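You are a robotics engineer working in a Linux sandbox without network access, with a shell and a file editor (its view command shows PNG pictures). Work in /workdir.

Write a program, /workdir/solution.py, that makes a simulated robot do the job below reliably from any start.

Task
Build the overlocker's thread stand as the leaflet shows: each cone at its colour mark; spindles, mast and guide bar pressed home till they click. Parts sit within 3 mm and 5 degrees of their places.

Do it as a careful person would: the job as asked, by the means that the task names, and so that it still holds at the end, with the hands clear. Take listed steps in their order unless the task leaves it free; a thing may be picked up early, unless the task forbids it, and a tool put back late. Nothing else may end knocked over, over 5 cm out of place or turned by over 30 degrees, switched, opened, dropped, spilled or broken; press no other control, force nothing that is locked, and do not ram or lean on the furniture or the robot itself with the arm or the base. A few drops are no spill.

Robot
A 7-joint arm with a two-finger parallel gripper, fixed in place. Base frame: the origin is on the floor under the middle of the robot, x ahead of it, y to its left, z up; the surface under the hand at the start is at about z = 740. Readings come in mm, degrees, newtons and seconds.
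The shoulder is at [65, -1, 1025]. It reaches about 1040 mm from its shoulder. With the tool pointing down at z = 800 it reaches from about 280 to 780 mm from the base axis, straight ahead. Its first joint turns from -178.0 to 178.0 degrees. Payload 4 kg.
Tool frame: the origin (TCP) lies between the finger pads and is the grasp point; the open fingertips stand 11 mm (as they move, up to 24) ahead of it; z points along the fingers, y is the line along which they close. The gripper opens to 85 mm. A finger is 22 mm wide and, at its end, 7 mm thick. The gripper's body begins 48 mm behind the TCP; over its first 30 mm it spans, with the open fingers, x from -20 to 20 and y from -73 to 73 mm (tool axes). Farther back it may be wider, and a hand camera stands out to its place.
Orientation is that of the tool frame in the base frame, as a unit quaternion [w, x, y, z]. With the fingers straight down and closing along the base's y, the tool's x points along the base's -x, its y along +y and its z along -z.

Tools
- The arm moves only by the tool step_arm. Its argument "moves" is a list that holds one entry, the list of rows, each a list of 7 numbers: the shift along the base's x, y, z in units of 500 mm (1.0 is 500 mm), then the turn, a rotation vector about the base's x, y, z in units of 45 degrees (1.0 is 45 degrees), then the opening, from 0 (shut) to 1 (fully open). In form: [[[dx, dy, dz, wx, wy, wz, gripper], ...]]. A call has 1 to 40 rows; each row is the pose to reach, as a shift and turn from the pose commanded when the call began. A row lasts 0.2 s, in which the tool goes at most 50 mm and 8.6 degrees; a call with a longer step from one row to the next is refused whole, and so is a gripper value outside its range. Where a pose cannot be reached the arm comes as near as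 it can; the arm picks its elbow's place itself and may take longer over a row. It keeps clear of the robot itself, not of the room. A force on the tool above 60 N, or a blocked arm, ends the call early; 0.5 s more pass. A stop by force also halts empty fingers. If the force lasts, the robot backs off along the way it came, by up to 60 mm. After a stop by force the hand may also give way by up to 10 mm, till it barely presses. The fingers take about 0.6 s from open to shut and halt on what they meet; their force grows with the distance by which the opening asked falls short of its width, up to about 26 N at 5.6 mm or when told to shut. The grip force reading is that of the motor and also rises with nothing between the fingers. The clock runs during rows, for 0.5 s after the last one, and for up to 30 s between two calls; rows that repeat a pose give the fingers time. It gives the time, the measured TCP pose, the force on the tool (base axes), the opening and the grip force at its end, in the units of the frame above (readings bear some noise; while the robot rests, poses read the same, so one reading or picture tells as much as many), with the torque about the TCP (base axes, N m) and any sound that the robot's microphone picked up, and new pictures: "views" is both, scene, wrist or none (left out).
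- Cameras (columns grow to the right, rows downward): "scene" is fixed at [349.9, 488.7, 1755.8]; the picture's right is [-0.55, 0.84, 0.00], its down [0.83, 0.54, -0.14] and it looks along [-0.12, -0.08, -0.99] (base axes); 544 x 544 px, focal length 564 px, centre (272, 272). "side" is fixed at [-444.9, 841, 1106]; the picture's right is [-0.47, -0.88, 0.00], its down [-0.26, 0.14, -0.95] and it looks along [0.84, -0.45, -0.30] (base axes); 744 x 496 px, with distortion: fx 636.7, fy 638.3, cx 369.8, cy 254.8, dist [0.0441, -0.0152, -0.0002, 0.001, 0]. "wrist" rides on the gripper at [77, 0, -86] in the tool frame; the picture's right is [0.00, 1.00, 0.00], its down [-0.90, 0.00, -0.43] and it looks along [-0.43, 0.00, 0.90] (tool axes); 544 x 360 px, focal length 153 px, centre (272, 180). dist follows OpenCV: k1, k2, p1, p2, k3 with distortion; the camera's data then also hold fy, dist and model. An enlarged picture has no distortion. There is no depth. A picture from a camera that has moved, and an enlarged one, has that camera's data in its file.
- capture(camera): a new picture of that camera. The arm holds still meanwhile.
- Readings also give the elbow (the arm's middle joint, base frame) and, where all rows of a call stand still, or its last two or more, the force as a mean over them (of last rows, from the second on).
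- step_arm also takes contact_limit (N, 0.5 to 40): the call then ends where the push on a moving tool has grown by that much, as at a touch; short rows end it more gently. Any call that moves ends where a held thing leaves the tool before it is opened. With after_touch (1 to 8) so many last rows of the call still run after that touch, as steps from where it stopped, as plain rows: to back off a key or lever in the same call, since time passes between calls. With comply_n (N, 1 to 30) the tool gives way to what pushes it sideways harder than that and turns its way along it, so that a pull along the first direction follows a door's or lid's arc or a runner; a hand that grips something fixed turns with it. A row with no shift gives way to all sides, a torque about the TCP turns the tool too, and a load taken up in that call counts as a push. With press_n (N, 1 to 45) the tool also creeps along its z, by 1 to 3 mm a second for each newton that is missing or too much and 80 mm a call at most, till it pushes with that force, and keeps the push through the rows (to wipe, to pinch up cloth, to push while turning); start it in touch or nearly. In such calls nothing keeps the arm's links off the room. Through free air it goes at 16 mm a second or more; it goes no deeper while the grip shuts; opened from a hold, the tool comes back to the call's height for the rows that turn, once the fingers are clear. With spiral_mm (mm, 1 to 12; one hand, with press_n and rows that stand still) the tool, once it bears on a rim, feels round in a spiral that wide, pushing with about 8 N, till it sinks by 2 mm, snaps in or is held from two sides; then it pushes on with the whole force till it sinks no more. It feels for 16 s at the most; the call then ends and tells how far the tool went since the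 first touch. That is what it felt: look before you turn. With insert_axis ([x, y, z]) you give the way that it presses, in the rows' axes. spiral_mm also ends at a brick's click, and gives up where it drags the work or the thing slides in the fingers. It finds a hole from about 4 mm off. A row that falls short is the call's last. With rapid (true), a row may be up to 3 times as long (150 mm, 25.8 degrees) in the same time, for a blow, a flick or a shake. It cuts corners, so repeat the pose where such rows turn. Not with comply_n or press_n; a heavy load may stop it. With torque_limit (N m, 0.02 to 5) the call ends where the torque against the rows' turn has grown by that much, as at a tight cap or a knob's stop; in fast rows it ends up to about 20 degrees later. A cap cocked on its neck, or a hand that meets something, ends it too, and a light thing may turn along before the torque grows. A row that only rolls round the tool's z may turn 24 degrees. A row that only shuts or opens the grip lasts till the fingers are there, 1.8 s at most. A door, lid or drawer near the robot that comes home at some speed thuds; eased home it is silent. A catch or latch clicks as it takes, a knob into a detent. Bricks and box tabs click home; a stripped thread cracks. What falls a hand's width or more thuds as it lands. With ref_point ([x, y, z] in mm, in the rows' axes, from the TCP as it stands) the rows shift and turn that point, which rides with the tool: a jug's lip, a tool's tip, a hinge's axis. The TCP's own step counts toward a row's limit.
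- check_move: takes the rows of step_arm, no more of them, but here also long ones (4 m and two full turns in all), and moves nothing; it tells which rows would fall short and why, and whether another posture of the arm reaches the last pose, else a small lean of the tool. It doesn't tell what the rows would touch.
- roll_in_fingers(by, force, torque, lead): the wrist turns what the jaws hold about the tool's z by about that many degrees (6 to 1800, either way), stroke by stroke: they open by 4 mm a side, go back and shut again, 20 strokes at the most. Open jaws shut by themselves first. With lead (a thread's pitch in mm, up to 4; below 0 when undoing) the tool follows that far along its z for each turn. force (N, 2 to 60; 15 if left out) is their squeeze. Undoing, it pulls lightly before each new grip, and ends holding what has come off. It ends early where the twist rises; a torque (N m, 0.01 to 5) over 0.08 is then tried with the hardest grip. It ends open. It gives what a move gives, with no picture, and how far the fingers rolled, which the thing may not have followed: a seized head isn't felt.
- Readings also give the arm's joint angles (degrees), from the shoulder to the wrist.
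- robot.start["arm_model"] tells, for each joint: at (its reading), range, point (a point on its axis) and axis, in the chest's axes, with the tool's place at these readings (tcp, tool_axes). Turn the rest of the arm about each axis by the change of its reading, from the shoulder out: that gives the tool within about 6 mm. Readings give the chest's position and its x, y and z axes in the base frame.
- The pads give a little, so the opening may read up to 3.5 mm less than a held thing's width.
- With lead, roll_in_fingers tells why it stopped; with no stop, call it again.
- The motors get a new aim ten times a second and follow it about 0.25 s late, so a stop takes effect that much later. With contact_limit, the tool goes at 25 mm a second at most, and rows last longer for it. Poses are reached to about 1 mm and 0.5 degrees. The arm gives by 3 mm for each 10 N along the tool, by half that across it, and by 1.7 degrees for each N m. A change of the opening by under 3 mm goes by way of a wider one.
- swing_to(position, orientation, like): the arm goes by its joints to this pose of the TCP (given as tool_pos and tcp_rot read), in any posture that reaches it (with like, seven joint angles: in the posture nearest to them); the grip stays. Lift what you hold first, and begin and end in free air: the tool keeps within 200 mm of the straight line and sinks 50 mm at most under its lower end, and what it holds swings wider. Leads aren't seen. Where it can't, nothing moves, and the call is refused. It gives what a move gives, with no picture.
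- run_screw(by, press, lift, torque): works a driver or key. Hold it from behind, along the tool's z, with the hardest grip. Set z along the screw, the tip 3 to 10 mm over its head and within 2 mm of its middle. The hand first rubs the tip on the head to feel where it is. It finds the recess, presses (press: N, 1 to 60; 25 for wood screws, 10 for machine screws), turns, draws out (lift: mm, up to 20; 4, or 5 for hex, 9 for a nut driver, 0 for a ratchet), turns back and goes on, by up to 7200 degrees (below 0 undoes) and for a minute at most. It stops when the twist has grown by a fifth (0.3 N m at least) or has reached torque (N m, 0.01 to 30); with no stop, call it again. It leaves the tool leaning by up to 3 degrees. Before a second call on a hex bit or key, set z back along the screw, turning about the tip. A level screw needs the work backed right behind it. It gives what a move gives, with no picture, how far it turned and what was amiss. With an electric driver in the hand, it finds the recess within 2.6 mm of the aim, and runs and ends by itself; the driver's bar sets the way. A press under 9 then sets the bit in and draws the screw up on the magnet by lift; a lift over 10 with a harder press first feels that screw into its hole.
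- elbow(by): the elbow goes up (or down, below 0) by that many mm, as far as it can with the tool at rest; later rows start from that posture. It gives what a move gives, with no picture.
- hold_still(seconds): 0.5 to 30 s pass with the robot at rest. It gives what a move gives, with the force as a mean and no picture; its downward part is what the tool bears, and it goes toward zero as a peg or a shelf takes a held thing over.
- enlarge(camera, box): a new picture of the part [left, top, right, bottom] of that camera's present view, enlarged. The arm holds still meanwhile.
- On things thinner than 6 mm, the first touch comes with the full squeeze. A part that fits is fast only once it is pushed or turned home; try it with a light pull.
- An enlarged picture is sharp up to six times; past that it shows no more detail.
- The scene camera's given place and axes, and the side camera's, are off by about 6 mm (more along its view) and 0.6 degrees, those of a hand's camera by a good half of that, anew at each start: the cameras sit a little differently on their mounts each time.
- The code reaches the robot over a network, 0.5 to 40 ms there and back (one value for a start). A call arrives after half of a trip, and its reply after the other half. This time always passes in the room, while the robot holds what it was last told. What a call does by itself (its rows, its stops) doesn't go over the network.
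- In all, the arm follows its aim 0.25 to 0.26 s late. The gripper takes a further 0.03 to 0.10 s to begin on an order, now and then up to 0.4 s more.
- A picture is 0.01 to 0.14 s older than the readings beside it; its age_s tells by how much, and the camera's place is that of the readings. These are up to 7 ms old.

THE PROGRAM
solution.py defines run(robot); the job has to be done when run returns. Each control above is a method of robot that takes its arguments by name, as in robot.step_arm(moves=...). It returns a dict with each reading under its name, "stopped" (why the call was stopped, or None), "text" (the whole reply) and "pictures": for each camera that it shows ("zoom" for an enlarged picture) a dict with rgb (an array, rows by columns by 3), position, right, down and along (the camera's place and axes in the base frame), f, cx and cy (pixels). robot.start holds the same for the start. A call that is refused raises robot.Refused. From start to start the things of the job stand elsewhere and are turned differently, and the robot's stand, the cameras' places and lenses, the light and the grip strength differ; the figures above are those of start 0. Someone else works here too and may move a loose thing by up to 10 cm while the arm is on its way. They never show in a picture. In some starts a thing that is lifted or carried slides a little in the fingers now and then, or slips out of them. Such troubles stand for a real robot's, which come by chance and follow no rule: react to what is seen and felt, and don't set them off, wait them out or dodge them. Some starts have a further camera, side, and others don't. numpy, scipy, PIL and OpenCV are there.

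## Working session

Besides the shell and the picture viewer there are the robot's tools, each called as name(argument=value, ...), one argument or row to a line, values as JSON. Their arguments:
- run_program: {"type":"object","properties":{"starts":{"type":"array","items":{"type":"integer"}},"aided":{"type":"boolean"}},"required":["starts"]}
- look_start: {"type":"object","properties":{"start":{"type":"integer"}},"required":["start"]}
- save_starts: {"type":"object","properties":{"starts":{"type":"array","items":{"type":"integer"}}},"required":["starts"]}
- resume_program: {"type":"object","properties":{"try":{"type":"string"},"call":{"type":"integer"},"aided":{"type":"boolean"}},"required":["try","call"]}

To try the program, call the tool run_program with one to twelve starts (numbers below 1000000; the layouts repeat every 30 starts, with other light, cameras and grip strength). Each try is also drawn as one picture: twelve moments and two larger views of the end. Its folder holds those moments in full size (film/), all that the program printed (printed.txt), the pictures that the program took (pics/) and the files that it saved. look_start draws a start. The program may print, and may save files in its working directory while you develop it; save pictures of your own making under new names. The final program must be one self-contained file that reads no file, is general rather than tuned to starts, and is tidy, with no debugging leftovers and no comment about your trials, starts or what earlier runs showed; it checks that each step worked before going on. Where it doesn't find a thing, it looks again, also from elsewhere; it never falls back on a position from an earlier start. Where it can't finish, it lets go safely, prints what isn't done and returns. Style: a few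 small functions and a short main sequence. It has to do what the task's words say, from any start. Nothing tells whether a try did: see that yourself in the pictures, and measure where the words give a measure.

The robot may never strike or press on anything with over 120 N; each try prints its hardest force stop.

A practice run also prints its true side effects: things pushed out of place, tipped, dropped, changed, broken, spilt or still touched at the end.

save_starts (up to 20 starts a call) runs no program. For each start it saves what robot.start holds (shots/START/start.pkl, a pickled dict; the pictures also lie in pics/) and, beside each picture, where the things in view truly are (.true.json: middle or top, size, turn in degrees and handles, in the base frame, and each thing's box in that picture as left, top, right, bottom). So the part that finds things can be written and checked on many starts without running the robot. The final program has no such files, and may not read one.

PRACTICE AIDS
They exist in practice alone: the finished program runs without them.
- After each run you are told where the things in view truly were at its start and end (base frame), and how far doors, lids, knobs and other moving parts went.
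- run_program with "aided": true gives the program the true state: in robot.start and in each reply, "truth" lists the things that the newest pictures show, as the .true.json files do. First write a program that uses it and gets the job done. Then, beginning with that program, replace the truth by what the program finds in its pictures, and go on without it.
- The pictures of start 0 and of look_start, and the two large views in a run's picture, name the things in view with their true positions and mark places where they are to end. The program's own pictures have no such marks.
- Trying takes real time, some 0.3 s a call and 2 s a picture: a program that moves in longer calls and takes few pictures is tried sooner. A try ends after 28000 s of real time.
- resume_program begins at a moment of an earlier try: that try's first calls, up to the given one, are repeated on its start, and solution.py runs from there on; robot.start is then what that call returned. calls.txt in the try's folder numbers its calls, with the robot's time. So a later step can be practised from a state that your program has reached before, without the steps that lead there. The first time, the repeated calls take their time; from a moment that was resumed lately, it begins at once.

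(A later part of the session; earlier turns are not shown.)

```bash
cd /workdir && cat src/30_hand.py src/40_vision.py src/50_arm.py
```

```text
# ---------------------------------------------------------------- the hand's form

def fingertip(opening):
    """How far the fingertips stand ahead of the TCP."""
    return np.interp(opening, (0, 15, 38, 54, 70, 85), (24, 24.2, 22.9, 20.3, 15.8, 10.6))


def hand_boxes(opening):
    """Boxes (low corner, high corner) in the tool frame that hold the hand."""
    h, tip = opening / 2, fingertip(opening)
    finger = np.array([((-11, h, tip - 38), (11, h + 7.5, tip)),
                       ((-8, h, tip - 38), (8, h + 14, tip - 7)),
                       ((-19, h, tip - 50), (19, h + 24, tip - 37)),
                       ((-19, 0.7 * h, tip - 62), (19, h + 32, tip - 46)),
                       ((-19, 0.4 * h, -55), (19, h / 2 + 50, tip - 60))])
    body = [((-20, -30, -95), (20, 30, -48)), ((-20, -70, -95), (20, 70, -55)), ((-38, -38, -142), (38, 38, -86)),
            ((-58, -20, -112), (-30, 20, -68)), ((-42, -42, -330), (42, 42, -142)),
            ((38, -46, -162), (92, 46, -138)), ((66, -16, -112), (103, 16, -72))]
    return np.vstack([finger, np.sort(finger * (1, -1, 1), axis=1), body])


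def box_points(boxes):
    """Points on the boxes' faces."""
    points = []
    for low, high in boxes:
        grid = np.array(list(itertools.product(*(np.linspace(a, b, int((b - a) / 8) + 2)
                                                 for a, b in zip(low, high)))))
        points.append(grid[((grid == low) | (grid == high)).any(1)])
    return np.vstack(points)


@functools.cache
def hand_points(opening):
    return box_points(hand_boxes(opening))


def hand_pose(place, heading, tilt):
    """The closing axis level, the camera's side toward heading, the fingers tilted that way from straight down."""
    return pose(place, heading * Z) @ pose(turn=180 * X) @ pose(turn=tilt * Y)


def hand_tilt(T):
    return np.degrees(np.arctan2(T[2, 0], -T[2, 2]))


# ---------------------------------------------------------------- pictures

def camera_pose(data):
    T = np.eye(4)
    T[:3, :3] = Rotation.from_matrix(np.array([data['right'], data['down'], data['along']]).T).as_matrix()
    T[:3, 3] = data['position']
    return T


class Picture:
    """A picture with its camera's pose; screens are boxes (pose, low corner, high corner) that hide things."""

    def __init__(self, data, correction=np.eye(4), screens=()):
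        self.given = camera_pose(data)
        self.camera = self.given @ correction
        self.f, self.centre = data['f'], np.array([data['cx'], data['cy']])
        self.screens = list(screens)
        self.rgb = cv2.GaussianBlur(np.asarray(data['rgb'], np.float32), (0, 0), 0.8)
        self.slopes = np.gradient(self.rgb, axis=(1, 0))
        self.heeded = np.ones(self.rgb.shape[:2], np.float32)

    def project(self, points, camera=None):
        local = apply(inv(self.camera if camera is None else camera), points)
        return local[..., :2] / np.maximum(local[..., 2:], 1) * self.f + self.centre

    def read(self, image, pixels):
        pixels = np.atleast_2d(pixels - 0.5).astype(np.float32)
        return cv2.remap(image, pixels[..., 0], pixels[..., 1], cv2.INTER_LINEAR, borderMode=cv2.BORDER_REPLICATE)

    def shows(self, points):
        """Which points lie within the picture and behind no screen."""
        pixels = self.project(points)
        shown = ((pixels > 3) & (pixels < np.array(self.rgb.shape[1::-1]) - 3)).all(-1)
        for place, low, high in self.screens:
            eye = apply(inv(place), self.camera[:3, 3])
            rays = apply(inv(place), points) - eye + 1e-6
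            a, b = (low - eye) / rays, (high - eye) / rays
            shown &= np.minimum(a, b).max(-1).clip(0) > np.maximum(a, b).min(-1).clip(None, 1)
        return shown

    def covers(self, grid):
        """The same, roughly, for a fine grid of points."""
        return self.shows(grid[::4, ::4]).repeat(4, 0).repeat(4, 1)[:grid.shape[0], :grid.shape[1]]

    def overlook(self, shape, place):
        """From now on, the edges of this known shape aren't taken for those of anything else."""
        points, tangents = shape.outline(apply(inv(place), self.camera[:3, 3]))
        strokes = self.project(apply(place, np.stack([points - 4 * tangents, points + 4 * tangents], 1)))
        self.heed(cv2.polylines(np.ones_like(self.heeded), list(strokes.astype(np.int32)), False, 0, 4))

    def overlook_unchanged(self, earlier, levels):
        """Likewise the edges that any earlier picture has at the same place on one of these levels."""
        def detail(image):
            fine, coarse = (cv2.GaussianBlur(image, (0, 0), blur) for blur in (1.5, 10))
            return cv2.GaussianBlur(norm(fine - coarse, axis=2), (0, 0), 4)

        pixels = np.dstack(np.indices(self.heeded.shape)[::-1]) + 0.5
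        rays = np.dstack([(pixels - self.centre) / self.f, np.ones_like(self.heeded)]) @ self.camera[:3, :3].T
        now, changed = np.log(self.rgb + 15), True
        for old, level in itertools.product(earlier, levels):
            points = self.camera[:3, 3] + rays * (level - self.camera[2, 3]) / rays[..., 2:]
            before = np.log(old.read(old.rgb, old.project(points)) + 15)
            changed &= (detail(now - before) > 0.02 + 0.6 * detail(now)) | ~old.covers(points)
        self.heed(ndimage.maximum_filter(ndimage.minimum_filter(changed, 5), 13))

    def heed(self, mask):
        self.heeded *= mask
        self.slopes = [slope * self.heeded[..., None] for slope in self.slopes]

    def colour(self, points, rank=50):
        """The colour at those of the points that it shows, as a percentile."""
        points = points[self.shows(points)]
        if not len(points):
            return np.full(3, np.nan)
        return np.percentile(self.read(self.rgb, self.project(points)[None])[0], rank, axis=0)

    def pixel_size(self, point):
        return apply(inv(self.camera), point)[2] / self.f

    def edges_near(self, pixels, normals, reach):
        """For each pixel, how far along its normal the best edge lies, and whether there is one."""
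        steps = np.arange(-int(2 * reach) - 1, int(2 * reach) + 2) / 2
        grid = pixels[:, None] + steps[:, None] * normals[:, None]
        gx, gy = (self.read(slope, grid) for slope in self.slopes)
        nx, ny = normals.T[:, :, None, None]
        across, along = norm(gx * nx + gy * ny, axis=2), norm(gx * ny - gy * nx, axis=2)
        before, here, after = across[:, :-2], across[:, 1:-1], across[:, 2:]
        floor = 1.2 + 0.012 * norm(self.read(self.rgb, grid), axis=2)
        good = (here >= before) & (here >= after) & (across > np.maximum(floor, 1.8 * along))[:, 1:-1]
        best = np.argmax(good * np.sqrt(here) / (1 + (steps[1:-1] / reach) ** 2), axis=1)
        before, here, after, good = (v[np.arange(len(best)), best] for v in (before, here, after, good))
        return steps[best + 1] + 0.25 * (after - before) / np.maximum(2 * here - before - after, 1e-6) * good, good


def fit(pictures, shape, model, spread, reach):
    """Moves a shape till its outline lies on the pictures' edges.

    model(x, picture) gives the camera's and the shape's pose; x starts at 0, and spread is how far each
    entry may be off. Returns x, the share of the shown outline that met an edge, and the share shown.
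    """
    x, spread = np.zeros(len(spread)), np.array(spread, float)
    for width in (reach, reach, reach / 2, reach / 2, reach / 4, 0, 0, 0):
        rows, gaps, tolerances, shown, total = [], [], [], 0, 0
        for picture in pictures:
            def pixels(values, points):
                camera, place = model(values, picture)
                return picture.project(apply(place, points), camera)

            camera, place = model(x, picture)
            points, tangents = shape.outline(apply(inv(place), camera[:3, 3]))
            seen = picture.shows(apply(picture.camera @ inv(camera) @ place, points))
            shown, total, points, tangents = shown + seen.sum(), total + len(seen), points[seen], tangents[seen]
            if not seen.any():
                continue
            at, size = pixels(x, points), picture.pixel_size(apply(place, points.mean(0)))
            normals = unit(pixels(x, points + 0.1 * tangents) - at)[:, ::-1] * (1, -1)
            gap, good = picture.edges_near(at, normals, max(width / size, 0.6 / size, 2))
            slopes = [((pixels(x + 0.01 * step, points) - at) * normals).sum(1) * 100 for step in np.eye(len(x))]
            rows.append(np.array(slopes).T[good])
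            gaps.append(gap[good])
            tolerances.append(np.full(good.sum(), max(0.4 * width / size, 0.25 / size, 0.6)))
        if sum(map(len, gaps)) < 8:
            return x, 0.0, shown / total
        rows, gaps, tolerances, change = np.vstack(rows), np.hstack(gaps), np.hstack(tolerances), 0 * x
        for _ in range(5):
            weights = 0.3 / (1 + ((gaps - rows @ change) / tolerances) ** 2) ** 2
            change = np.linalg.solve(rows.T * weights @ rows + np.diag(spread ** -2),
                                     rows.T * weights @ gaps - x / spread ** 2)
        x = x + change
    return x, np.sum(abs(gaps - rows @ change) < 2 * tolerances) / shown, shown / total


def fit_resting(pictures, shape, guess, reach=4):
    """Refines the pose of a thing that can only shift and turn on the level."""
    middle = apply(guess, shape.size[2] / 2 * Z)

    def place(x):
        return pose(middle + (x[0], x[1], 0), x[2] * Z) @ pose(-middle) @ guess

    turn = 1e-3 if shape.round and lean(guess) % 179 < 1 else 5
    x, quality, shown = fit(pictures, shape, lambda x, p: (p.camera, place(x)), (10, 10, turn), reach)
    return place(x), quality, shown


def fit_free(pictures, shape, guess, spread=8, reach=5):
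    """Refines the pose of a thing that may also be raised or lean; the quality is less if much of it is hidden."""
    middle = pose(shape.size[2] / 2 * Z)

    def place(x):
        return guess @ middle @ pose(x[:3], x[3:]) @ inv(middle)

    spreads = [spread] * 5 + [1e-3 if shape.round else spread]
    x, quality, shown = fit(pictures, shape, lambda x, p: (p.camera, place(x)), spreads, reach)
    return place(x), quality * min(1, shown + 0.2)


def polish(pictures, shape, place):
    """The best of many free fits started round a pose, since glints and shadows can trap a single one."""
    middle, best = pose(shape.size[2] / 2 * Z), (place, 0)
    for x in np.random.default_rng(0).uniform(-1, 1, (80, 6)) * (3, 3, 9, 6, 4, 0):
        attempt = fit_free(pictures, shape, best[0] @ middle @ pose(x[:3], x[3:]) @ inv(middle), reach=3)
        best = max(best, attempt, key=lambda found: found[1])
    return best


def level_outline(shape, place, eye, level, depth):
    """The outline's points within that depth of a level, and their directions, as an eye sees them on the level."""
    points, tangents = shape.outline(apply(inv(place), eye))
    rays, tangents = apply(place, points) - eye, tangents @ place[:3, :3].T
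    tangents = (tangents - rays * tangents[:, 2:] / rays[:, 2:]) @ (1, 1j, 0)
    keep = (abs(eye[2] + rays[:, 2] - level) < depth) & (abs(tangents) > 0.5)
    return (eye + rays * (level - eye[2]) / rays[:, 2:])[keep, :2], tangents[keep] / abs(tangents[keep])


def propose(picture, shape, rest, level, window, half, angles, count):
    """The likeliest poses of a shape in a window, by correlating edge directions on one level.

    window is a level pose on the table, half its half size, rest the shape's pose relative to the table.
    Over a wide window the view changes too much for any edges but those near the level.
    """
    eye, depth = (3000 * Z, 12) if max(half) > 60 else (apply(inv(window), picture.camera[:3, 3]), np.inf)
    cell = max(1.3, picture.pixel_size(window[:3, 3]))
    xs, ys = (np.arange(-h, h, cell) for h in np.add(half, max(shape.size) / 2))
    grid = apply(window, np.stack([*np.meshgrid(xs, ys), np.full((len(ys), len(xs)), level)], -1))
    flat = cv2.GaussianBlur(np.log(picture.read(picture.rgb, picture.project(grid)) + 15), (0, 0), 0.8)
    gy, gx = np.gradient(flat, axis=(0, 1))
    field = ((gx + 1j * gy) ** 2).sum(2) / ((gx ** 2 + gy ** 2).sum(2) + 0.002) * picture.covers(grid)
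    field *= picture.read(picture.heeded, picture.project(grid))
    size = [fft.next_fast_len(n) for n in field.shape]
    spectrum, scores = fft.fft2(field.astype(np.complex64), size), np.full(field.shape, -1.0)
    turns, middle = np.zeros(field.shape), pose(-apply(rest, shape.size[2] / 2 * Z) * (1, 1, 0)) @ rest
    for angle in angles:
        points, directions = level_outline(shape, pose(turn=angle * Z) @ middle, eye, level, depth)
        kernel, (columns, rows) = np.zeros(size, np.complex64), np.round(points / cell).astype(int).T
        np.add.at(kernel, (rows % size[0], columns % size[1]), -directions ** 2 / len(points))
        score = fft.ifft2(spectrum * np.conj(fft.fft2(kernel))).real[:len(ys), :len(xs)]
        turns[score > scores] = angle
        scores = np.maximum(scores, score)
    scores *= np.outer(abs(ys) <= half[1], abs(xs) <= half[0])
    rows, columns = np.nonzero((scores == ndimage.maximum_filter(scores, int(14 / cell))) & (scores > 0.25))
    return [window @ pose((xs[columns[k]], ys[rows[k]], 0), turns[rows[k], columns[k]] * Z) @ middle
            for k in np.argsort(-scores[rows, columns])[:count]]


# ---------------------------------------------------------------- the arm

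class Arm:
    """The robot's controls in terms of poses."""

    def __init__(self, robot):
        self.robot, self.opening, self.correction = robot, 85, np.eye(4)
        self.clicked = self.cramped = False
        self.note(robot.start)
        self.wrist_data = robot.start['pictures']['wrist']
        self.mount = inv(self.tool) @ camera_pose(self.wrist_data)
        model = robot.start['arm_model']
        shoulder, elbow, wrist = np.array(model['point'])[[1, 3, 5]]
        self.shoulder = np.add(robot.start['chest position'], [*model['point'][0][:2], shoulder[2]])
        self.links = norm(elbow - shoulder), norm(wrist - elbow), norm(model['tcp'] - wrist)

    def note(self, reply, aim=None):
        """Takes in a reply's readings and the pose now commanded, if known; tells whether the move ended early."""
        self.reply, self.width, self.force = reply, reply['grip_width'], np.array(reply['wrist_force'])
        self.tool = pose(reply['tool_pos'])
        self.tool[:3, :3] = Rotation.from_quat(np.roll(reply['tcp_rot'], -1)).as_matrix()
        fell_short = 'out of reach' in reply['text']
        self.aim = self.tool if aim is None or reply['stopped'] or fell_short else aim
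        self.cramped |= fell_short
        self.clicked |= any(word in str(reply.get('heard')) for word in ('snap', 'click'))
        if self.opening == 0 and self.width < 4:
            self.opening = 5
            raise Trouble('the fingers are empty')
        return bool(reply['stopped']) or fell_short

    def call(self, control, **arguments):
        try:
            return getattr(self.robot, control)(**arguments)
        except self.robot.Refused as refusal:
            raise Trouble(f'{control} was refused: {refusal}') from refusal

    def outward(self, point):
        return bearing(point - self.shoulder)

    def twist(self, T):
        """How far the camera's side of the hand is turned from straight outward."""
        return wrap(bearing(T[:3, 1]) + 90 - self.outward(T[:3, 3]))

    def reaches(self, T, bend=15):
        """Whether the arm gets to T with its elbow up and its wrist bent down by at least that much."""
        upper, fore, hand = self.links
        way = T[:3, 3] - hand * T[:3, 2] - self.shoulder
        length, out = norm(way), unit(way * (1, 1, 0))
        if not (280 < length < upper + fore - 10 and way @ out > 150):
            return False
        drop = np.arccos((fore ** 2 + length ** 2 - upper ** 2) / (2 * fore * length)) - np.arcsin(way[2] / length)
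        along = T[:3, 2] @ (out * np.cos(drop) - Z * np.sin(drop))
        under = T[:3, 2] @ (-out * np.sin(drop) - Z * np.cos(drop))
        return under > np.sin(np.radians(bend)) and along > np.cos(np.radians(110)) and abs(self.twist(T)) < 166

    def within_reach(self, T):
        """That pose, with the hand tilted otherwise if the arm's joints call for it."""
        poses = (T @ pose(turn=by * Y) for by in sorted(range(-60, 61, 10), key=abs))
        return next((tilted for tilted in poses if self.reaches(tilted, -90)), T)

    def follow(self, waypoints, step=40, **options):
        """Moves straight from pose to pose; tells whether it was stopped."""
        path, last = [], self.aim
        for T in waypoints:
            shift, turn = T[:3, 3] - last[:3, 3], rotvec(T @ inv(last))
            count = int(max(norm(shift) / step, norm(turn) / 7)) + 1
            for k in range(1, count + 1):
                path.append(pose(turn=turn * k / count) @ last)
                path[-1][:3, 3] = last[:3, 3] + shift * k / count
            last = T
        while path:
            count = next((k for k, T in enumerate(path[:39]) if norm(rotvec(T @ inv(self.aim))) > 150), 39)
            chunk, path = path[:count], path[count:]
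            rows = [[*(T[:3, 3] - self.aim[:3, 3]) / 500, *rotvec(T @ inv(self.aim)) / 45, self.opening / 85]
                    for T in chunk + chunk[-1:]]
            if self.note(self.call('step_arm', moves=[np.array(rows).tolist()], views='none', **options), chunk[-1]):
                return True
        return False

    def settle(self, T):
        """Goes the short way to T, and takes out what is then left between it and the measured pose."""
        for _ in range(3):
            if self.follow([T @ inv(self.tool) @ self.aim]) or self.is_at(T, 0.4):
                return

    def is_at(self, T, within):
        return norm(T[:3, 3] - self.tool[:3, 3]) < within and norm(rotvec(T @ inv(self.tool))) < 0.7 * within

    def grip(self, opening):
        self.opening = float(np.clip(opening, 0, 85))
        self.follow([self.aim])

    def swing(self, T):
        """Goes to T in an upright posture."""
        like = [self.outward(T[:3, 3]), 15, 0, 100, 0, 50, 0]
        turn = np.roll(Rotation.from_matrix(T[:3, :3]).as_quat(), 1)
        self.note(self.call('swing_to', position=T[:3, 3].tolist(), orientation=turn.tolist(), like=like))
        self.cramped = False

    def look(self, points):
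        """An enlarged picture of these points from the hand camera."""
        data = self.wrist_data
        size = np.array(data['rgb'].shape[1::-1])
        local = apply(inv(self.tool @ self.mount @ self.correction), points)
        pixels = local[:, :2] / np.maximum(local[:, 2:], 20) * data['f'] + (data['cx'], data['cy'])
        pixels = np.clip(pixels, 0, size)
        half = size / 2 * np.clip(np.max(np.ptp(pixels, axis=0) / size), 1 / 6, 0.9)
        middle = np.clip((pixels.min(0) + pixels.max(0)) / 2, half, size - half)
        reply = self.call('enlarge', camera='wrist', box=[int(v) for v in (*(middle - half), *(middle + half))])
        hand = [(self.tool, *box) for box in hand_boxes(self.width - 2.5)[:-3]]
        return Picture(reply['pictures']['zoom'], self.correction, hand)
```

```bash
cd /workdir && sed -n 1,290p src/60_bench.py
```

```text
# ---------------------------------------------------------------- what is where

# How each kind is laid out: (the lean of its axis, the level of its clearest edges, the turns to try).
LAID_OUT = {
    'base': (0, BASE_TOP, np.arange(0, 360, 2)),
    'block': (0, 22, np.arange(0, 90, 5)),
    'pad': (0, 8, [0]),
    'adapter': (0, 34, [0]),
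    'cone': (0, 108, [0]),
    'mast': (90, 10, np.arange(0, 180, 1.5)),
    'bar': (0, 10, np.arange(0, 180, 1.5)),
}
# The leans in which a part may come to rest after a fall, the steadiest first.
LEANS = {'spindle': (90, 0), 'pad': (0, 30, 75), 'adapter': (0, 106, 180), 'cone': (0, 94), 'mast': (90, 70),
         'bar': (0,)}
# Where a kind's colour is read, and the range of (brightness, red over green, blue over green) it lies in.
TINTS = {
    'base': (line((-150, 20, 24), (150, 20, 24)), (-9, -9, -9), (9, 9, 9)),
    'block': (circle(12, 22), (-1.2, 0.1, -0.7), (0.5, 0.5, -0.1)),
    'spindle': (circle(2, 74), (-1.2, -0.12, -0.12), (1, 0.12, 0.2)),
    'pad': (circle(17, 8), (-1.7, -0.12, -0.06), (-0.4, 0.12, 0.2)),
    'adapter': (circle(9, 34), (-1.5, -1.2, -0.9), (0.3, -0.2, -0.12)),
    'cone': (circle(9.5, 108), (-0.7, -0.12, -0.17), (1, 0.15, 0.12)),
    'mast': (line((0, 5, 0), (0, 5, 250)), (-1.6, -0.2, -0.25), (1, 0.2, 0.25)),
    'bar': (line((-110, 0, 10), (110, 0, 10)), (-0.5, -0.12, -0.17), (1, 0.15, 0.12)),
}
WALL_BEHIND_LEAFLET, LEAFLET_LEAN = 108, 12.8
STEEP = 30, 35, 25, 40, 20, 15, 45
VIEW = 190, 160     # half the size of the table's patch that one scan covers


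@dataclass(eq=False)
class Thing:
    kind: str
    place: np.ndarray
    quality: float = 1
    colour: int = None
    built: bool = False
    astray: bool = False    # found again after a mishap; it may rest on other things

    @property
    def shape(self):
        return SHAPES[self.kind]

    @property
    def count(self):
        """How many like it there are."""
        return 4 if self.kind in ('spindle', 'pad', 'adapter') else 1

    @property
    def middle(self):
        return apply(self.place, self.shape.size[2] / 2 * Z)

    @property
    def top(self):
        return apply(self.place, self.shape.corners())[:, 2].max()

    @property
    def screen(self):
        """A box that hides what lies behind this thing."""
        return self.place, *self.shape.corners()[[0, -1]] * ((0.75, 0.75, 1) if self.shape.round else 1)

    def gap(self, points):
        """How far points are from the column under this thing's top; height counts threefold."""
        size = self.shape.size
        if self.shape.round and lean(self.place) < 20:
            radius = size[0] / 2
            if self.kind == 'cone':
                radius = np.interp(points[:, 2] - self.place[2, 3], (10, 99, 101), (26.3, 19.5, 12.3))
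            beside = norm((points - self.middle)[:, :2], axis=1) - radius
        else:
            level = abs(self.place[2, :3]) < 0.7
            beside = (abs((points - self.middle) @ self.place[:3, :3]) - size / 2)[:, level].max(1)
        return np.maximum(beside, 3 * (points[:, 2] - self.top))


class Bench:
    """What stands on the table, and the ways to look at it and to move over it."""

    def __init__(self, arm):
        self.arm, self.things, self.white, self.marks = arm, [], None, None
        self.base = self.room = self.held = self.hold = self.grasp = None
        self.failed = []        # tool poses of grasps that did not work out
        self.untouched = []     # pictures of the table from before the work began

    def of(self, kind, built=False):
        return [thing for thing in self.things if thing.kind == kind and thing.built == built]

    def changed(self, gone, come=()):
        """The bench as it would be with some things gone and others come."""
        bench = copy.copy(self)
        bench.things = [t for t in self.things if t not in gone] + list(come)
        return bench

    def window(self, spot):
        """The level pose on the table under a spot."""
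        return pose((*spot[:2], self.room[2, 3]), rotvec(self.room))

    def tint(self, picture, points, rank=50):
        """(brightness, red over green, blue over green) as logarithms, against the base's colour."""
        r, g, b = np.log((picture.colour(points, rank) + 1) / self.white)
        return np.array([(r + g + b) / 3, r - g, b - g])

    def room_gap(self, points):
        """How far points are from the table, the leaflet and the wall."""
        x, y, z = apply(inv(self.room), points).T
        leaflet = np.max([z * np.tan(np.radians(LEAFLET_LEAN)) - y, abs(x) - 215, z - 300], axis=0)
        return np.min([3 * z, leaflet, WALL_BEHIND_LEAFLET - y], axis=0)

    def clearance(self, points, skip=None):
        near = [t for t in self.things if t is not skip and t is not self.held
                and norm((t.middle - points[0])[:2]) < 250 + max(t.shape.size[:2]) / 2]
        return min([self.room_gap(points).min()] + [thing.gap(points).min() for thing in near])

    # ---- moving

    def safe_height(self, *tools):
        """The TCP's height at which the hand and its load pass over everything."""
        hang = [27]
        if self.held:
            hang += [T[2, 3] - apply(T @ self.hold, self.held.shape.corners())[:, 2].min() for T in tools]
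        return max([self.room[2, 3] + 108] + [t.top for t in self.things if t is not self.held]) + max(hang) + 30

    def travel(self, goal):
        """Up, over by a lane well in front of the leaflet, and down to the goal."""
        arm, start = self.arm, self.arm.aim
        height = self.safe_height(start, goal)
        up, over = (raised(T, max(0, height - T[2, 3])) for T in (start, goal))
        way = [up, over]
        if norm(over[:3, 3] - up[:3, 3]) > 100 or norm(rotvec(goal @ inv(start))) > 30:
            lane = [pose(-self.room[:3, 1] * max(0, apply(inv(self.room), T[:3, 3])[1] + 110)) @ T for T in way]
            ends = np.array([(*T[:3, 3], arm.twist(T), hand_tilt(T)) for T in lane])
            way[1:1] = [hand_pose(place, arm.outward(place) + twist, tilt)
                        for *place, twist, tilt in np.linspace(*ends, 7)]
        way = [arm.within_reach(T) for T in way] + [goal]
        way = [T for before, T in zip([start] + way, way) if abs(T - before).max() > 1e-3]
        if arm.follow(way) or not arm.is_at(goal, 6):
            raise Trouble('the arm was stopped on its way')

    def straighten_arm(self):
        """If the arm is cramped, its elbow has wandered or its wrist flipped, swings it upright, high in front."""
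        arm, place = self.arm, apply(self.room, (-100, -230, 0))
        joints = arm.reply['joint angles']
        if not (arm.cramped or abs(joints[2]) > 30 or abs(joints[4]) > 90 or joints[5] < 0):
            return
        print('  STRAIGHTEN', joints)  #dbg
        for tilt in (5, 25, 45, 5):
            T = hand_pose(place, arm.outward(place), tilt)
            T = raised(T, self.safe_height(T, arm.aim) + 50 - place[2])
            with contextlib.suppress(Trouble):
                self.travel(T)
            with contextlib.suppress(Trouble):
                return arm.swing(T)
            print('  REFUSED', arm.reply['joint angles'])  #dbg
            arm.note(arm.call('elbow', by=300))
        raise Trouble('the arm cannot be straightened')

    def go_look(self, point, distance, turn=0, tilts=(15, 20, 10, 25, 5, 30, 35, 40)):
        """Brings the hand camera to that distance from a point, with a free view of it."""
        self.straighten_arm()
        for extra, side, tilt in itertools.product((0, 40, 80, 120), (0, 30, -30, 60, -60), tilts):
            T = hand_pose((0, 0, 0), bearing(self.room[:3, 1]) + turn + side, tilt)
            T[:3, 3] = point - apply(T, self.arm.mount[:3, 3] + unit(np.array([-0.15, 0, 1])) * (distance + extra))
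            if (self.arm.reaches(T) and self.arm.reaches(raised(T, max(0, self.safe_height(T) - T[2, 3])))
                    and self.clearance(apply(T, hand_points(self.arm.opening))) > 25):
                return self.travel(T)
        raise Trouble('no view of that spot is within reach')

    # ---- looking

    def has_its_colour(self, picture, thing):
        """Whether a thing looks like its kind in colour; notes a cone's thread colour."""
        spot, low, high = TINTS[thing.kind]
        thread, lying = circle(16, 99), thing.shape.round and lean(thing.place) > 45
        if lying:
            width, _, length = thing.shape.size
            spot = thread = np.vstack([line((x, 0, 0.2 * length), (x, 0, 0.8 * length))
                                       for x in np.linspace(-0.3, 0.3, 4) * width])
        if thing.kind == 'cone':
            gaps = norm(self.marks - self.tint(picture, apply(thing.place, thread[:, 0])), axis=1)
            thing.colour = int(np.argmin(gaps))
            if lying:
                return gaps.min() < 0.7
        rank = 85 if lying and thing.kind == 'spindle' else 50    # its flanks mirror the table
        tint = self.tint(picture, apply(thing.place, spot[:, 0]), rank)
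        return np.all((low < tint) & (tint < high))

    def see_again(self, picture, thing):
        """Measures a known thing anew; it becomes doubtful if it isn't there."""
        place, quality, shown = fit_resting([picture], thing.shape, thing.place)
        seen = quality > (0.4 if thing.astray or thing.kind == 'block' else 0.55) and shown > 0.35
        thing.place, thing.quality = (place, quality + 0.05) if seen else (thing.place, 0)
        return seen

    def notice(self, picture, spot, half, kinds):
        """Brings what is known of these kinds round a spot up to date, as far as they rest as they were laid out."""
        window = self.window(spot)
        kept = [t for t in self.things if t.built]
        loose = [t for t in self.things if not t.built]
        for thing in loose:
            if (thing.kind in kinds and (abs(apply(inv(window), thing.middle)[:2]) < half).all()
                    and picture.shows(apply(thing.place, thing.shape.corners())).all()):
                self.see_again(picture, thing)
        for kind in kinds:
            for place, quality, shown in matches(picture, kind, window, half, 6):
                thing = Thing(kind, place, quality)
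                if quality > (0.5 if kind == 'block' else 0.62) and shown > 0.8 and self.has_its_colour(picture, thing):
                    loose.append(thing)
        for thing in sorted(loose, key=lambda t: (not t.quality, not t.astray, t.kind == 'pad', t.kind == 'mast',
                                                  -t.quality)):
            if thing.astray and thing.quality or self.is_possible(thing, kept):
                kept.append(thing)
        self.things = kept

    def is_possible(self, thing, others):
        """Whether a thing could be where it seems to be, beside the others."""
        core = apply(thing.place, thing.shape.corners() * (0.6, 0.6, 1))
        core = np.vstack([core, thing.middle]) * (1, 1, 0) + (self.room[2, 3] + 1) * Z
        rivals = [t for t in others if {t.kind, thing.kind} != {'spindle', 'block'}]
        alike = sum((t.kind, t.colour) == (thing.kind, thing.colour) for t in others)
        most = 8 if thing.quality and thing.count > 1 else thing.count
        return alike < most and self.room_gap(core).min() > 0 and all(t.gap(core).min() > 0 for t in rivals)

    def count_spindles(self, picture, block):
        """Notes in which of the block's holes a spindle stands."""
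        holes = [Thing('spindle', block.place @ pose((x, y, 4))) for x in (-24, 24) for y in (-24, 24)]
        if block.quality and picture.shows(np.array([apply(t.place, 74 * Z) for t in holes])).all():
            self.things = [t for t in self.things if t.kind != 'spindle' or t.built or t.astray]
            filled = [t for t in holes if self.has_its_colour(picture, t)]
            if len(filled) + sum(t.kind == 'spindle' for t in self.things) > 4:    # one may lie across a hole
                filled = [t for t in filled if fit_free([picture], t.shape, t.place, 2, 2)[1] > 0.52]
            self.things += filled

    def scan(self, spot, turn=0, but=None):
        """Looks at the table round a spot, for all kinds but one."""
        spot = self.window(spot)[:3, 3]
        self.go_look(spot, 360, turn)
        picture = self.arm.look(spot + circle(160, 0)[:, 0])
        self.notice(picture, spot, VIEW, [kind for kind in LAID_OUT if kind not in ('base', but)])
        for block in self.of('block'):
            self.count_spindles(picture, block)
        return picture

    def survey_spots(self):
        return self.on_table([(0, -50), (-270, -30), (-270, -220), (0, -230), (270, -220), (270, -30)])

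    def on_table(self, spots):
        """Points on the table, given sideways from the base's middle and backward from the leaflet's foot."""
        across = apply(inv(self.room), self.base.middle)[0]
        return apply(self.room, [(across + x, y, 0) for x, y in spots])

    def free_spots(self, thing, angle):
        """Poses with that lean on the bare table round the base, the farthest from all things first."""
        reach = 320 - max(thing.shape.size) / 2
        spots, options = self.on_table(itertools.product(np.linspace(-reach, reach, 29), range(-280, -59, 20))), []
        others = [t for t in self.things if t is not thing]
        for turn in (0,) if angle < 45 else (90, -90) if thing.kind == 'mast' else (180, 90, -90, 0):
            rest = pose(turn=rotvec(self.room) + turn * Z) @ thing.shape.rest(angle)
            rest = pose(-apply(rest, thing.shape.size[2] / 2 * Z) * (1, 1, 0)) @ rest
            points = (spots[:, None] + apply(rest, thing.shape.edges[::2, 0]) * (1, 1, 0)).reshape(-1, 3)
            gaps = np.array([t.gap(points).reshape(len(spots), -1).min(1) for t in others])
            merit = (gaps.T - [(t.top - self.room[2, 3]) / 4 for t in others]).min(1).clip(None, 55)
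            merit[(gaps.min(0) < 8) | (gaps[others.index(self.base)] < 30)] = -np.inf
            for _ in range(4):
                best = np.argmax(merit)
                options.append((merit[best], pose(spots[best]) @ rest))
                merit[norm(spots - spots[best], axis=1) < 80] = -np.inf
        return [place for merit, place in sorted(options, key=lambda option: -option[0]) if merit > -np.inf]

    # ---- searching

    def seats(self, kind):
        return [self.seat(kind, slot) for slot in ((0,) if kind in ('mast', 'bar') else HOLES)]

    def socket(self, thing):
        """The seat that a part is in or on its way down to, if any."""
        how = HANDLING[thing.kind]
        for seat in self.seats(thing.kind):
            off = inv(seat) @ thing.place
            if norm(off[:2, 3]) < 4 and -5 < off[2, 3] < how.entry - how.seat and lean(off) < 12:
                return seat
        return None

    def is_borne(self, thing, within):
        """Whether a part rests on something, rather than in the air or inside another thing."""
        others = [t for t in self.things if t.quality and not (t.kind == 'spindle' and t.built)]
        lowered, lifted = (min(gap(apply(raised(thing.place, by), thing.shape.skin())).min()
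                               for gap in [self.room_gap] + [t.gap for t in others]) for by in (-within, within))
        return lowered < 0 and lifted > -within or self.socket(thing) is not None
```

```bash
cd /workdir && sed -n 290,530p src/60_bench.py
```

```text
    def hide_known(self, picture):
        """Takes the leaflet and all known things out of what a picture shows."""
        picture.screens.append((self.room @ pose(turn=-LEAFLET_LEAN * X), (-216, -14, -10), (216, 110, 300)))
        for thing in self.things:
            if thing.quality:
                picture.screens.append(thing.screen)
                picture.overlook(thing.shape, thing.place)

    def is_new_one(self, thing, wanted, pictures, earlier):
        """Whether a match could be the wanted part, and is neither a known one nor a stretch of some long edge."""
        known = earlier + [t for t in self.things if t.kind == wanted.kind and t.quality]
        onward = [thing.place @ pose(side * 0.8 * thing.shape.size[2] * Z) for side in (-1, 1) if lean(thing.place) > 45]
        return (all(norm(thing.middle - t.middle) > 20 for t in known)
                and any(self.has_its_colour(p, thing) for p in pictures) and thing.colour == wanted.colour
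                and self.is_borne(thing, 6)
                and all(fit_free(pictures, thing.shape, place, 1, 1)[1] < 0.7 * thing.quality for place in onward))

    def candidates(self, pictures, wanted, guesses, spots, half):
        """What could be the wanted part, near the guessed poses or in any pose round the spots; the likeliest first."""
        shape, guesses, earlier = wanted.shape, list(guesses), []
        for picture in pictures:
            self.hide_known(picture)
        for spot, floor, angle in itertools.product(spots, (0, 11, 23), LEANS[wanted.kind]):
            window, rest = raised(self.window(spot), floor), shape.rest(angle)
            turns = np.arange(0, 360, 300 / max(shape.size)) if angle % 180 or not shape.round else [0]
            level = apply(rest, shape.size[2] / 2 * Z)[2]
            guesses += [guess for p in pictures for guess in propose(p, shape, rest, level, window, half, turns, 2)]
        for place, quality in sorted((fit_free(pictures, shape, guess) for guess in guesses), key=lambda f: -f[1]):
            thing = Thing(wanted.kind, place, quality, astray=True)
            if quality > 0.4 and self.is_new_one(thing, wanted, pictures, earlier):
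                earlier.append(thing)
                yield thing

    def suspects(self, picture, spot, wanted):
        """The few things round a spot that are new in a scan and are like the wanted part."""
        kind = wanted.kind
        laid_out = matches(picture, kind, self.window(spot), VIEW, 6) if kind in LAID_OUT else []
        guesses = self.seats(kind) + [place for place, *_ in laid_out]
        if kind == 'spindle':
            picture.overlook_unchanged(self.untouched, (self.room[2, 3], self.base.top))
        tiles = [spot + self.room[:3, :2] @ shift for shift in itertools.product((-110, 0, 110), repeat=2)]
        found = list(itertools.islice(self.candidates([picture], wanted, guesses, tiles, (55, 55)), 3))
        print('  suspects', [(apply(inv(self.base.place), t.middle).round(), round(lean(t.place)), float(round(t.quality, 2))) for t in found])  #dbg
        return found

    def examine(self, suspect):
        """Looks closely at a suspect from three sides; returns what may be the wanted part there."""
        pictures, point, size = [], suspect.middle, max(suspect.shape.size)
        for turn, tilts in ((-45, STEEP), (0, (-5, 0, 5, 10, 20, 45)), (45, STEEP)):
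            with contextlib.suppress(Trouble):
                self.go_look(point, max(180, size), turn, tilts)
                pictures.append(self.arm.look(point + circle(size / 2 + 25, 0)[:, 0]))
        return self.measure(pictures, suspect) if len(pictures) > 1 else []

    def measure(self, pictures, suspect):
        found = self.candidates(pictures, suspect, [suspect.place], [suspect.middle], (35, 35))
        found = list(itertools.islice(found, 2))
        for thing in found:
            thing.place, thing.quality = polish(pictures, thing.shape, thing.place)
            print('  examine', apply(inv(self.base.place), thing.middle), round(lean(thing.place), 1), round(bearing((inv(self.base.place) @ thing.place)[:3, 2])), round(thing.quality, 2), self.is_borne(thing, 3))  #dbg
            if self.socket(thing) is None:
                self.put_on_floor(pictures, thing)
        return [thing for thing in found if self.is_borne(thing, 3)]

    def put_on_floor(self, pictures, thing):
        """Prefers a plain rest on the table or on a level top to a freely measured pose that is much the same."""
        shape, skin = thing.shape, apply(thing.place, thing.shape.skin())
        angle = min(LEANS[thing.kind], key=lambda angle: abs(angle - lean(thing.place)))
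        turn = bearing(thing.place[:3, 2]) - 90 if angle % 180 else bearing(thing.place[:3, 0])
        place = pose(turn=turn * Z) @ shape.rest(angle)
        floors = [self.room[2, 3]] + [t.top for t in self.things if t.quality and t.gap(skin).min() < 9]
        place[:2, 3] += (thing.middle - apply(place, shape.size[2] / 2 * Z))[:2]
        place[2, 3] += min(floors, key=lambda floor: abs(floor - skin[:, 2].min()))
        place, quality, shown = max((fit_resting(pictures, shape, place @ pose(side * X), 3) for side in (-1, 0, 1)),
                                    key=lambda f: f[1])
        quality *= min(1, shown + 0.2)
        spun = place @ pose(turn=bearing((inv(place) @ thing.place)[:3, 0]) * Z)
        misfit = abs(skin - apply(spun, shape.skin()))[:, 2].max()
        print('   resting', round(quality, 2), round(shown, 2), apply(inv(self.base.place), Thing(thing.kind, place).middle), round(misfit, 1))  #dbg
        if misfit < 6.5 or quality > thing.quality - 0.05:
            thing.place, thing.quality = place, (quality + thing.quality) / 2

    def find(self, wanted):
        """The loose parts like the wanted one; searches till all of them, or at last any, are accounted for."""
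        def alike():
            return [t for t in self.things if (t.kind, t.colour) == (wanted.kind, wanted.colour)]

        def loose():
            return [t for t in alike() if t.quality and not t.built]

        def missing():
            return sum(t.quality > 0 for t in alike()) < wanted.count

        def accept(least):
            best = max(seen, key=lambda t: t.quality, default=None)
            if best and best.quality > least and missing():
                self.things.append(best)
                seen[:] = [t for t in seen if norm(t.middle - best.middle) > 20]

        last, examined, seen = [t.middle for t in alike() if not t.quality][-1:], [], []
        spots = [*last, *self.survey_spots()]
        spots.sort(key=lambda spot: sum(norm(spot - point) for point in last))
        for turn, least in ((0, 0.52), (50, 0.49), (-50, 0.46)):
            for spot in itertools.takewhile(lambda _: missing(), spots):
                picture = self.scan(spot, turn, but=wanted.kind)
                for suspect in self.suspects(picture, spot, wanted) if missing() else []:
                    if missing() and all(norm(suspect.middle - point) > 15 for point in examined):
                        examined.append(suspect.middle)
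                        seen += self.examine(suspect)
                        accept(0.62)
            accept(least)
            examined.clear()
            if loose():
                self.things = [t for t in self.things if t.quality or t not in alike()]
                return loose()
        raise Trouble(f'no loose {wanted.kind} is to be seen')

    # ---- the base

    def seat(self, kind, slot):
        """The pose of a part that is home."""
        return self.base.place @ pose((slot, 0, HANDLING[kind].seat))

    def check_base(self, slot=0, share=1.1):
        """Measures the base anew, from that share of its length round a slot; tells whether it is still there."""
        shape = SHAPES['base']
        picture = self.arm.look(apply(self.base.place, shape.corners() * (share, 1.1, 1) + slot * 0.6 * X))
        parts = [(t.place, t.shape) for t in self.things if t.built and t is not self.base]
        if self.held:
            parts.append((self.arm.tool @ self.hold, self.held.shape))
        picture.screens += [(place, *shape.corners()[[0, -1]]) for place, shape in parts]
        place, quality, shown = fit_resting([picture], shape, self.base.place, 3)
        print('  base', apply(inv(self.base.place) @ place, slot * X)[:2] - (slot, 0), round(quality, 2), round(shown, 2))  #dbg
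        if quality > 0.6:
            self.move_base(place)
        return quality > 0.6 or shown < 0.05

    def find_base(self):
        """Makes sure of the base's place, and searches round it if it has been moved."""
        if not self.check_base():
            picture = self.arm.look(apply(self.base.place, rectangle(520, 280, BASE_TOP)[:, 0]))
            last, (place, quality) = self.base.place, best_base(picture, self.base.place, (130, 130))
            self.move_base(place if quality else last)
            if not self.check_base():
                self.move_base(last)
                raise Trouble('the base is not to be seen')

    def move_base(self, place):
        for thing in self.things:
            if thing.built and thing is not self.base:
                thing.place = place @ inv(self.base.place) @ thing.place
        self.base.place = place


def matches(picture, kind, window, half, count, reach=4):
    """(pose, quality, share shown) of the best matches in a window for a kind as it is laid out."""
    shape, (angle, level, turns) = SHAPES[kind], LAID_OUT[kind]
    guesses = propose(picture, shape, shape.rest(angle), level, window, half, turns, count)
    return [fit_resting([picture], shape, guess, reach) for guess in guesses]


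def best_base(picture, window, half):
    """The best match for the base in a window, and its quality."""
    fits = [(place, quality * shown) for place, quality, shown in matches(picture, 'base', window, half, 3, 6)]
    return max(fits, key=lambda f: f[1], default=(None, 0))


def spot_base(arm):
    """The base's rough pose, from the scene camera; the arm moves aside if it is in the way."""
    for side in (0, -35, 70, -105):
        if side:
            out = arm.outward(arm.tool[:3, 3]) + side
            arm.swing(hand_pose(apply(pose(arm.shoulder + 60 * Z, out * Z), 380 * X), out, 10))
        picture = Picture(arm.call('capture', camera='scene')['pictures']['scene'])
        eye, along = picture.camera[:3, 3], picture.camera[:3, 2]
        window = pose(eye + along * (TABLE - eye[2]) / along[2])
        place, quality = best_base(picture, window, (400, 400))
        if quality > 0.55:
            return place
    raise Trouble('the base is not to be seen')


def find_leaflet(picture, base):
    """The level pose at the middle of the leaflet's foot: paper just inside its outline, none outside."""
    leaning, shape = pose(2 * Z, -LEAFLET_LEAN * X), SHAPES['leaflet']
    rim = np.vstack([line((-210, 0, 0), (210, 0, 0))[:, 0], *(line((x, 0, 0), (x, 0, 90), spacing=3)[:, 0]
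                                                              for x in (-213.5, 213.5))])
    inward = np.where(rim[:, 2:] > 0, -np.sign(rim[:, :1]) * X, Z)
    shifts = np.array(list(itertools.product(range(-240, 241, 3), range(42, 130, 2), [0])))
    red, green, blue = np.moveaxis(picture.rgb + 1, 2, 0)
    white = picture.colour(apply(base, TINTS['base'][0][:, 0]))
    paper = np.clip(np.minimum(green / white[1], blue / white[2]), 0.3, 0.85).astype(np.float32)
    scores = {}
    for turn in range(-8, 9, 2):
        room = base @ pose(turn=turn * Z)
        inner, outer = (picture.read(paper, picture.project(apply(room, apply(leaning, rim + side * inward)
                                                                  + shifts[:, None]))) for side in (3, -4))
        contrast = (inner - outer).mean(1)
        scores[contrast.max()] = room @ pose(shifts[contrast.argmax()])
    print('  leaflet', max(scores))  #dbg
    if max(scores) < 0.1:
        raise Trouble('the leaflet is not to be seen')
    return fit_resting([picture], shape, scores[max(scores)] @ leaning, 3)[0] @ inv(leaning)


def set_up(arm):
    """Finds base and leaflet, calibrates the hand camera on the base, and reads the colour marks."""
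    bench, shape = Bench(arm), SHAPES['base']
    base = spot_base(arm)
    bench.room = base @ pose(45 * Y)
    arm.swing(hand_pose(apply(base, (0, -200, 280)), bearing(base[:3, 1]), 20))
    arm.grip(85)
    bench.go_look(apply(base, (0, 0, 0)), 380)
    overview = arm.look(apply(base, [(-260, -90, 0), (260, -90, 0), (-330, 130, 150), (330, 130, 150)]))
    base, quality = best_base(overview, base, (120, 120))
    if quality < 0.35:
        raise Trouble('the hand camera does not find the base')
    pictures = [overview]
    for turn, tilts, distance in ((0, (5, 10, 15, 20), 260), (65, (25,), 240), (-65, (25,), 240), (0, (30, 25), 220)):
        bench.go_look(apply(base, BASE_TOP * Z), distance, turn, tilts)
        pictures.append(arm.look(apply(base, shape.corners() * 1.1)))
    x, quality, _ = fit(pictures, shape, lambda x, p: (p.given @ pose(x[:3], x[3:6]), base @ pose(x[6:9], x[9] * Z)),
                        (4, 4, 8, 0.5, 0.5, 0.5, 10, 10, 1, 2), 10)
    if quality < 0.7:
        raise Trouble('the hand camera could not be calibrated')
    arm.correction, base = pose(x[:3], x[3:6]), base @ pose(x[6:9], x[9] * Z)
    overview.camera = overview.given @ arm.correction
    bench.base = Thing('base', base, built=True)
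    bench.things.append(bench.base)
    bench.white = overview.colour(apply(base, TINTS['base'][0][:, 0]))
    bench.marks = np.array([bench.tint(overview, apply(base, circle(3, BASE_TOP, x=x, y=MARK_Y)[:, 0])) for x in HOLES])
    bench.room = find_leaflet(overview, base)
    return bench
```

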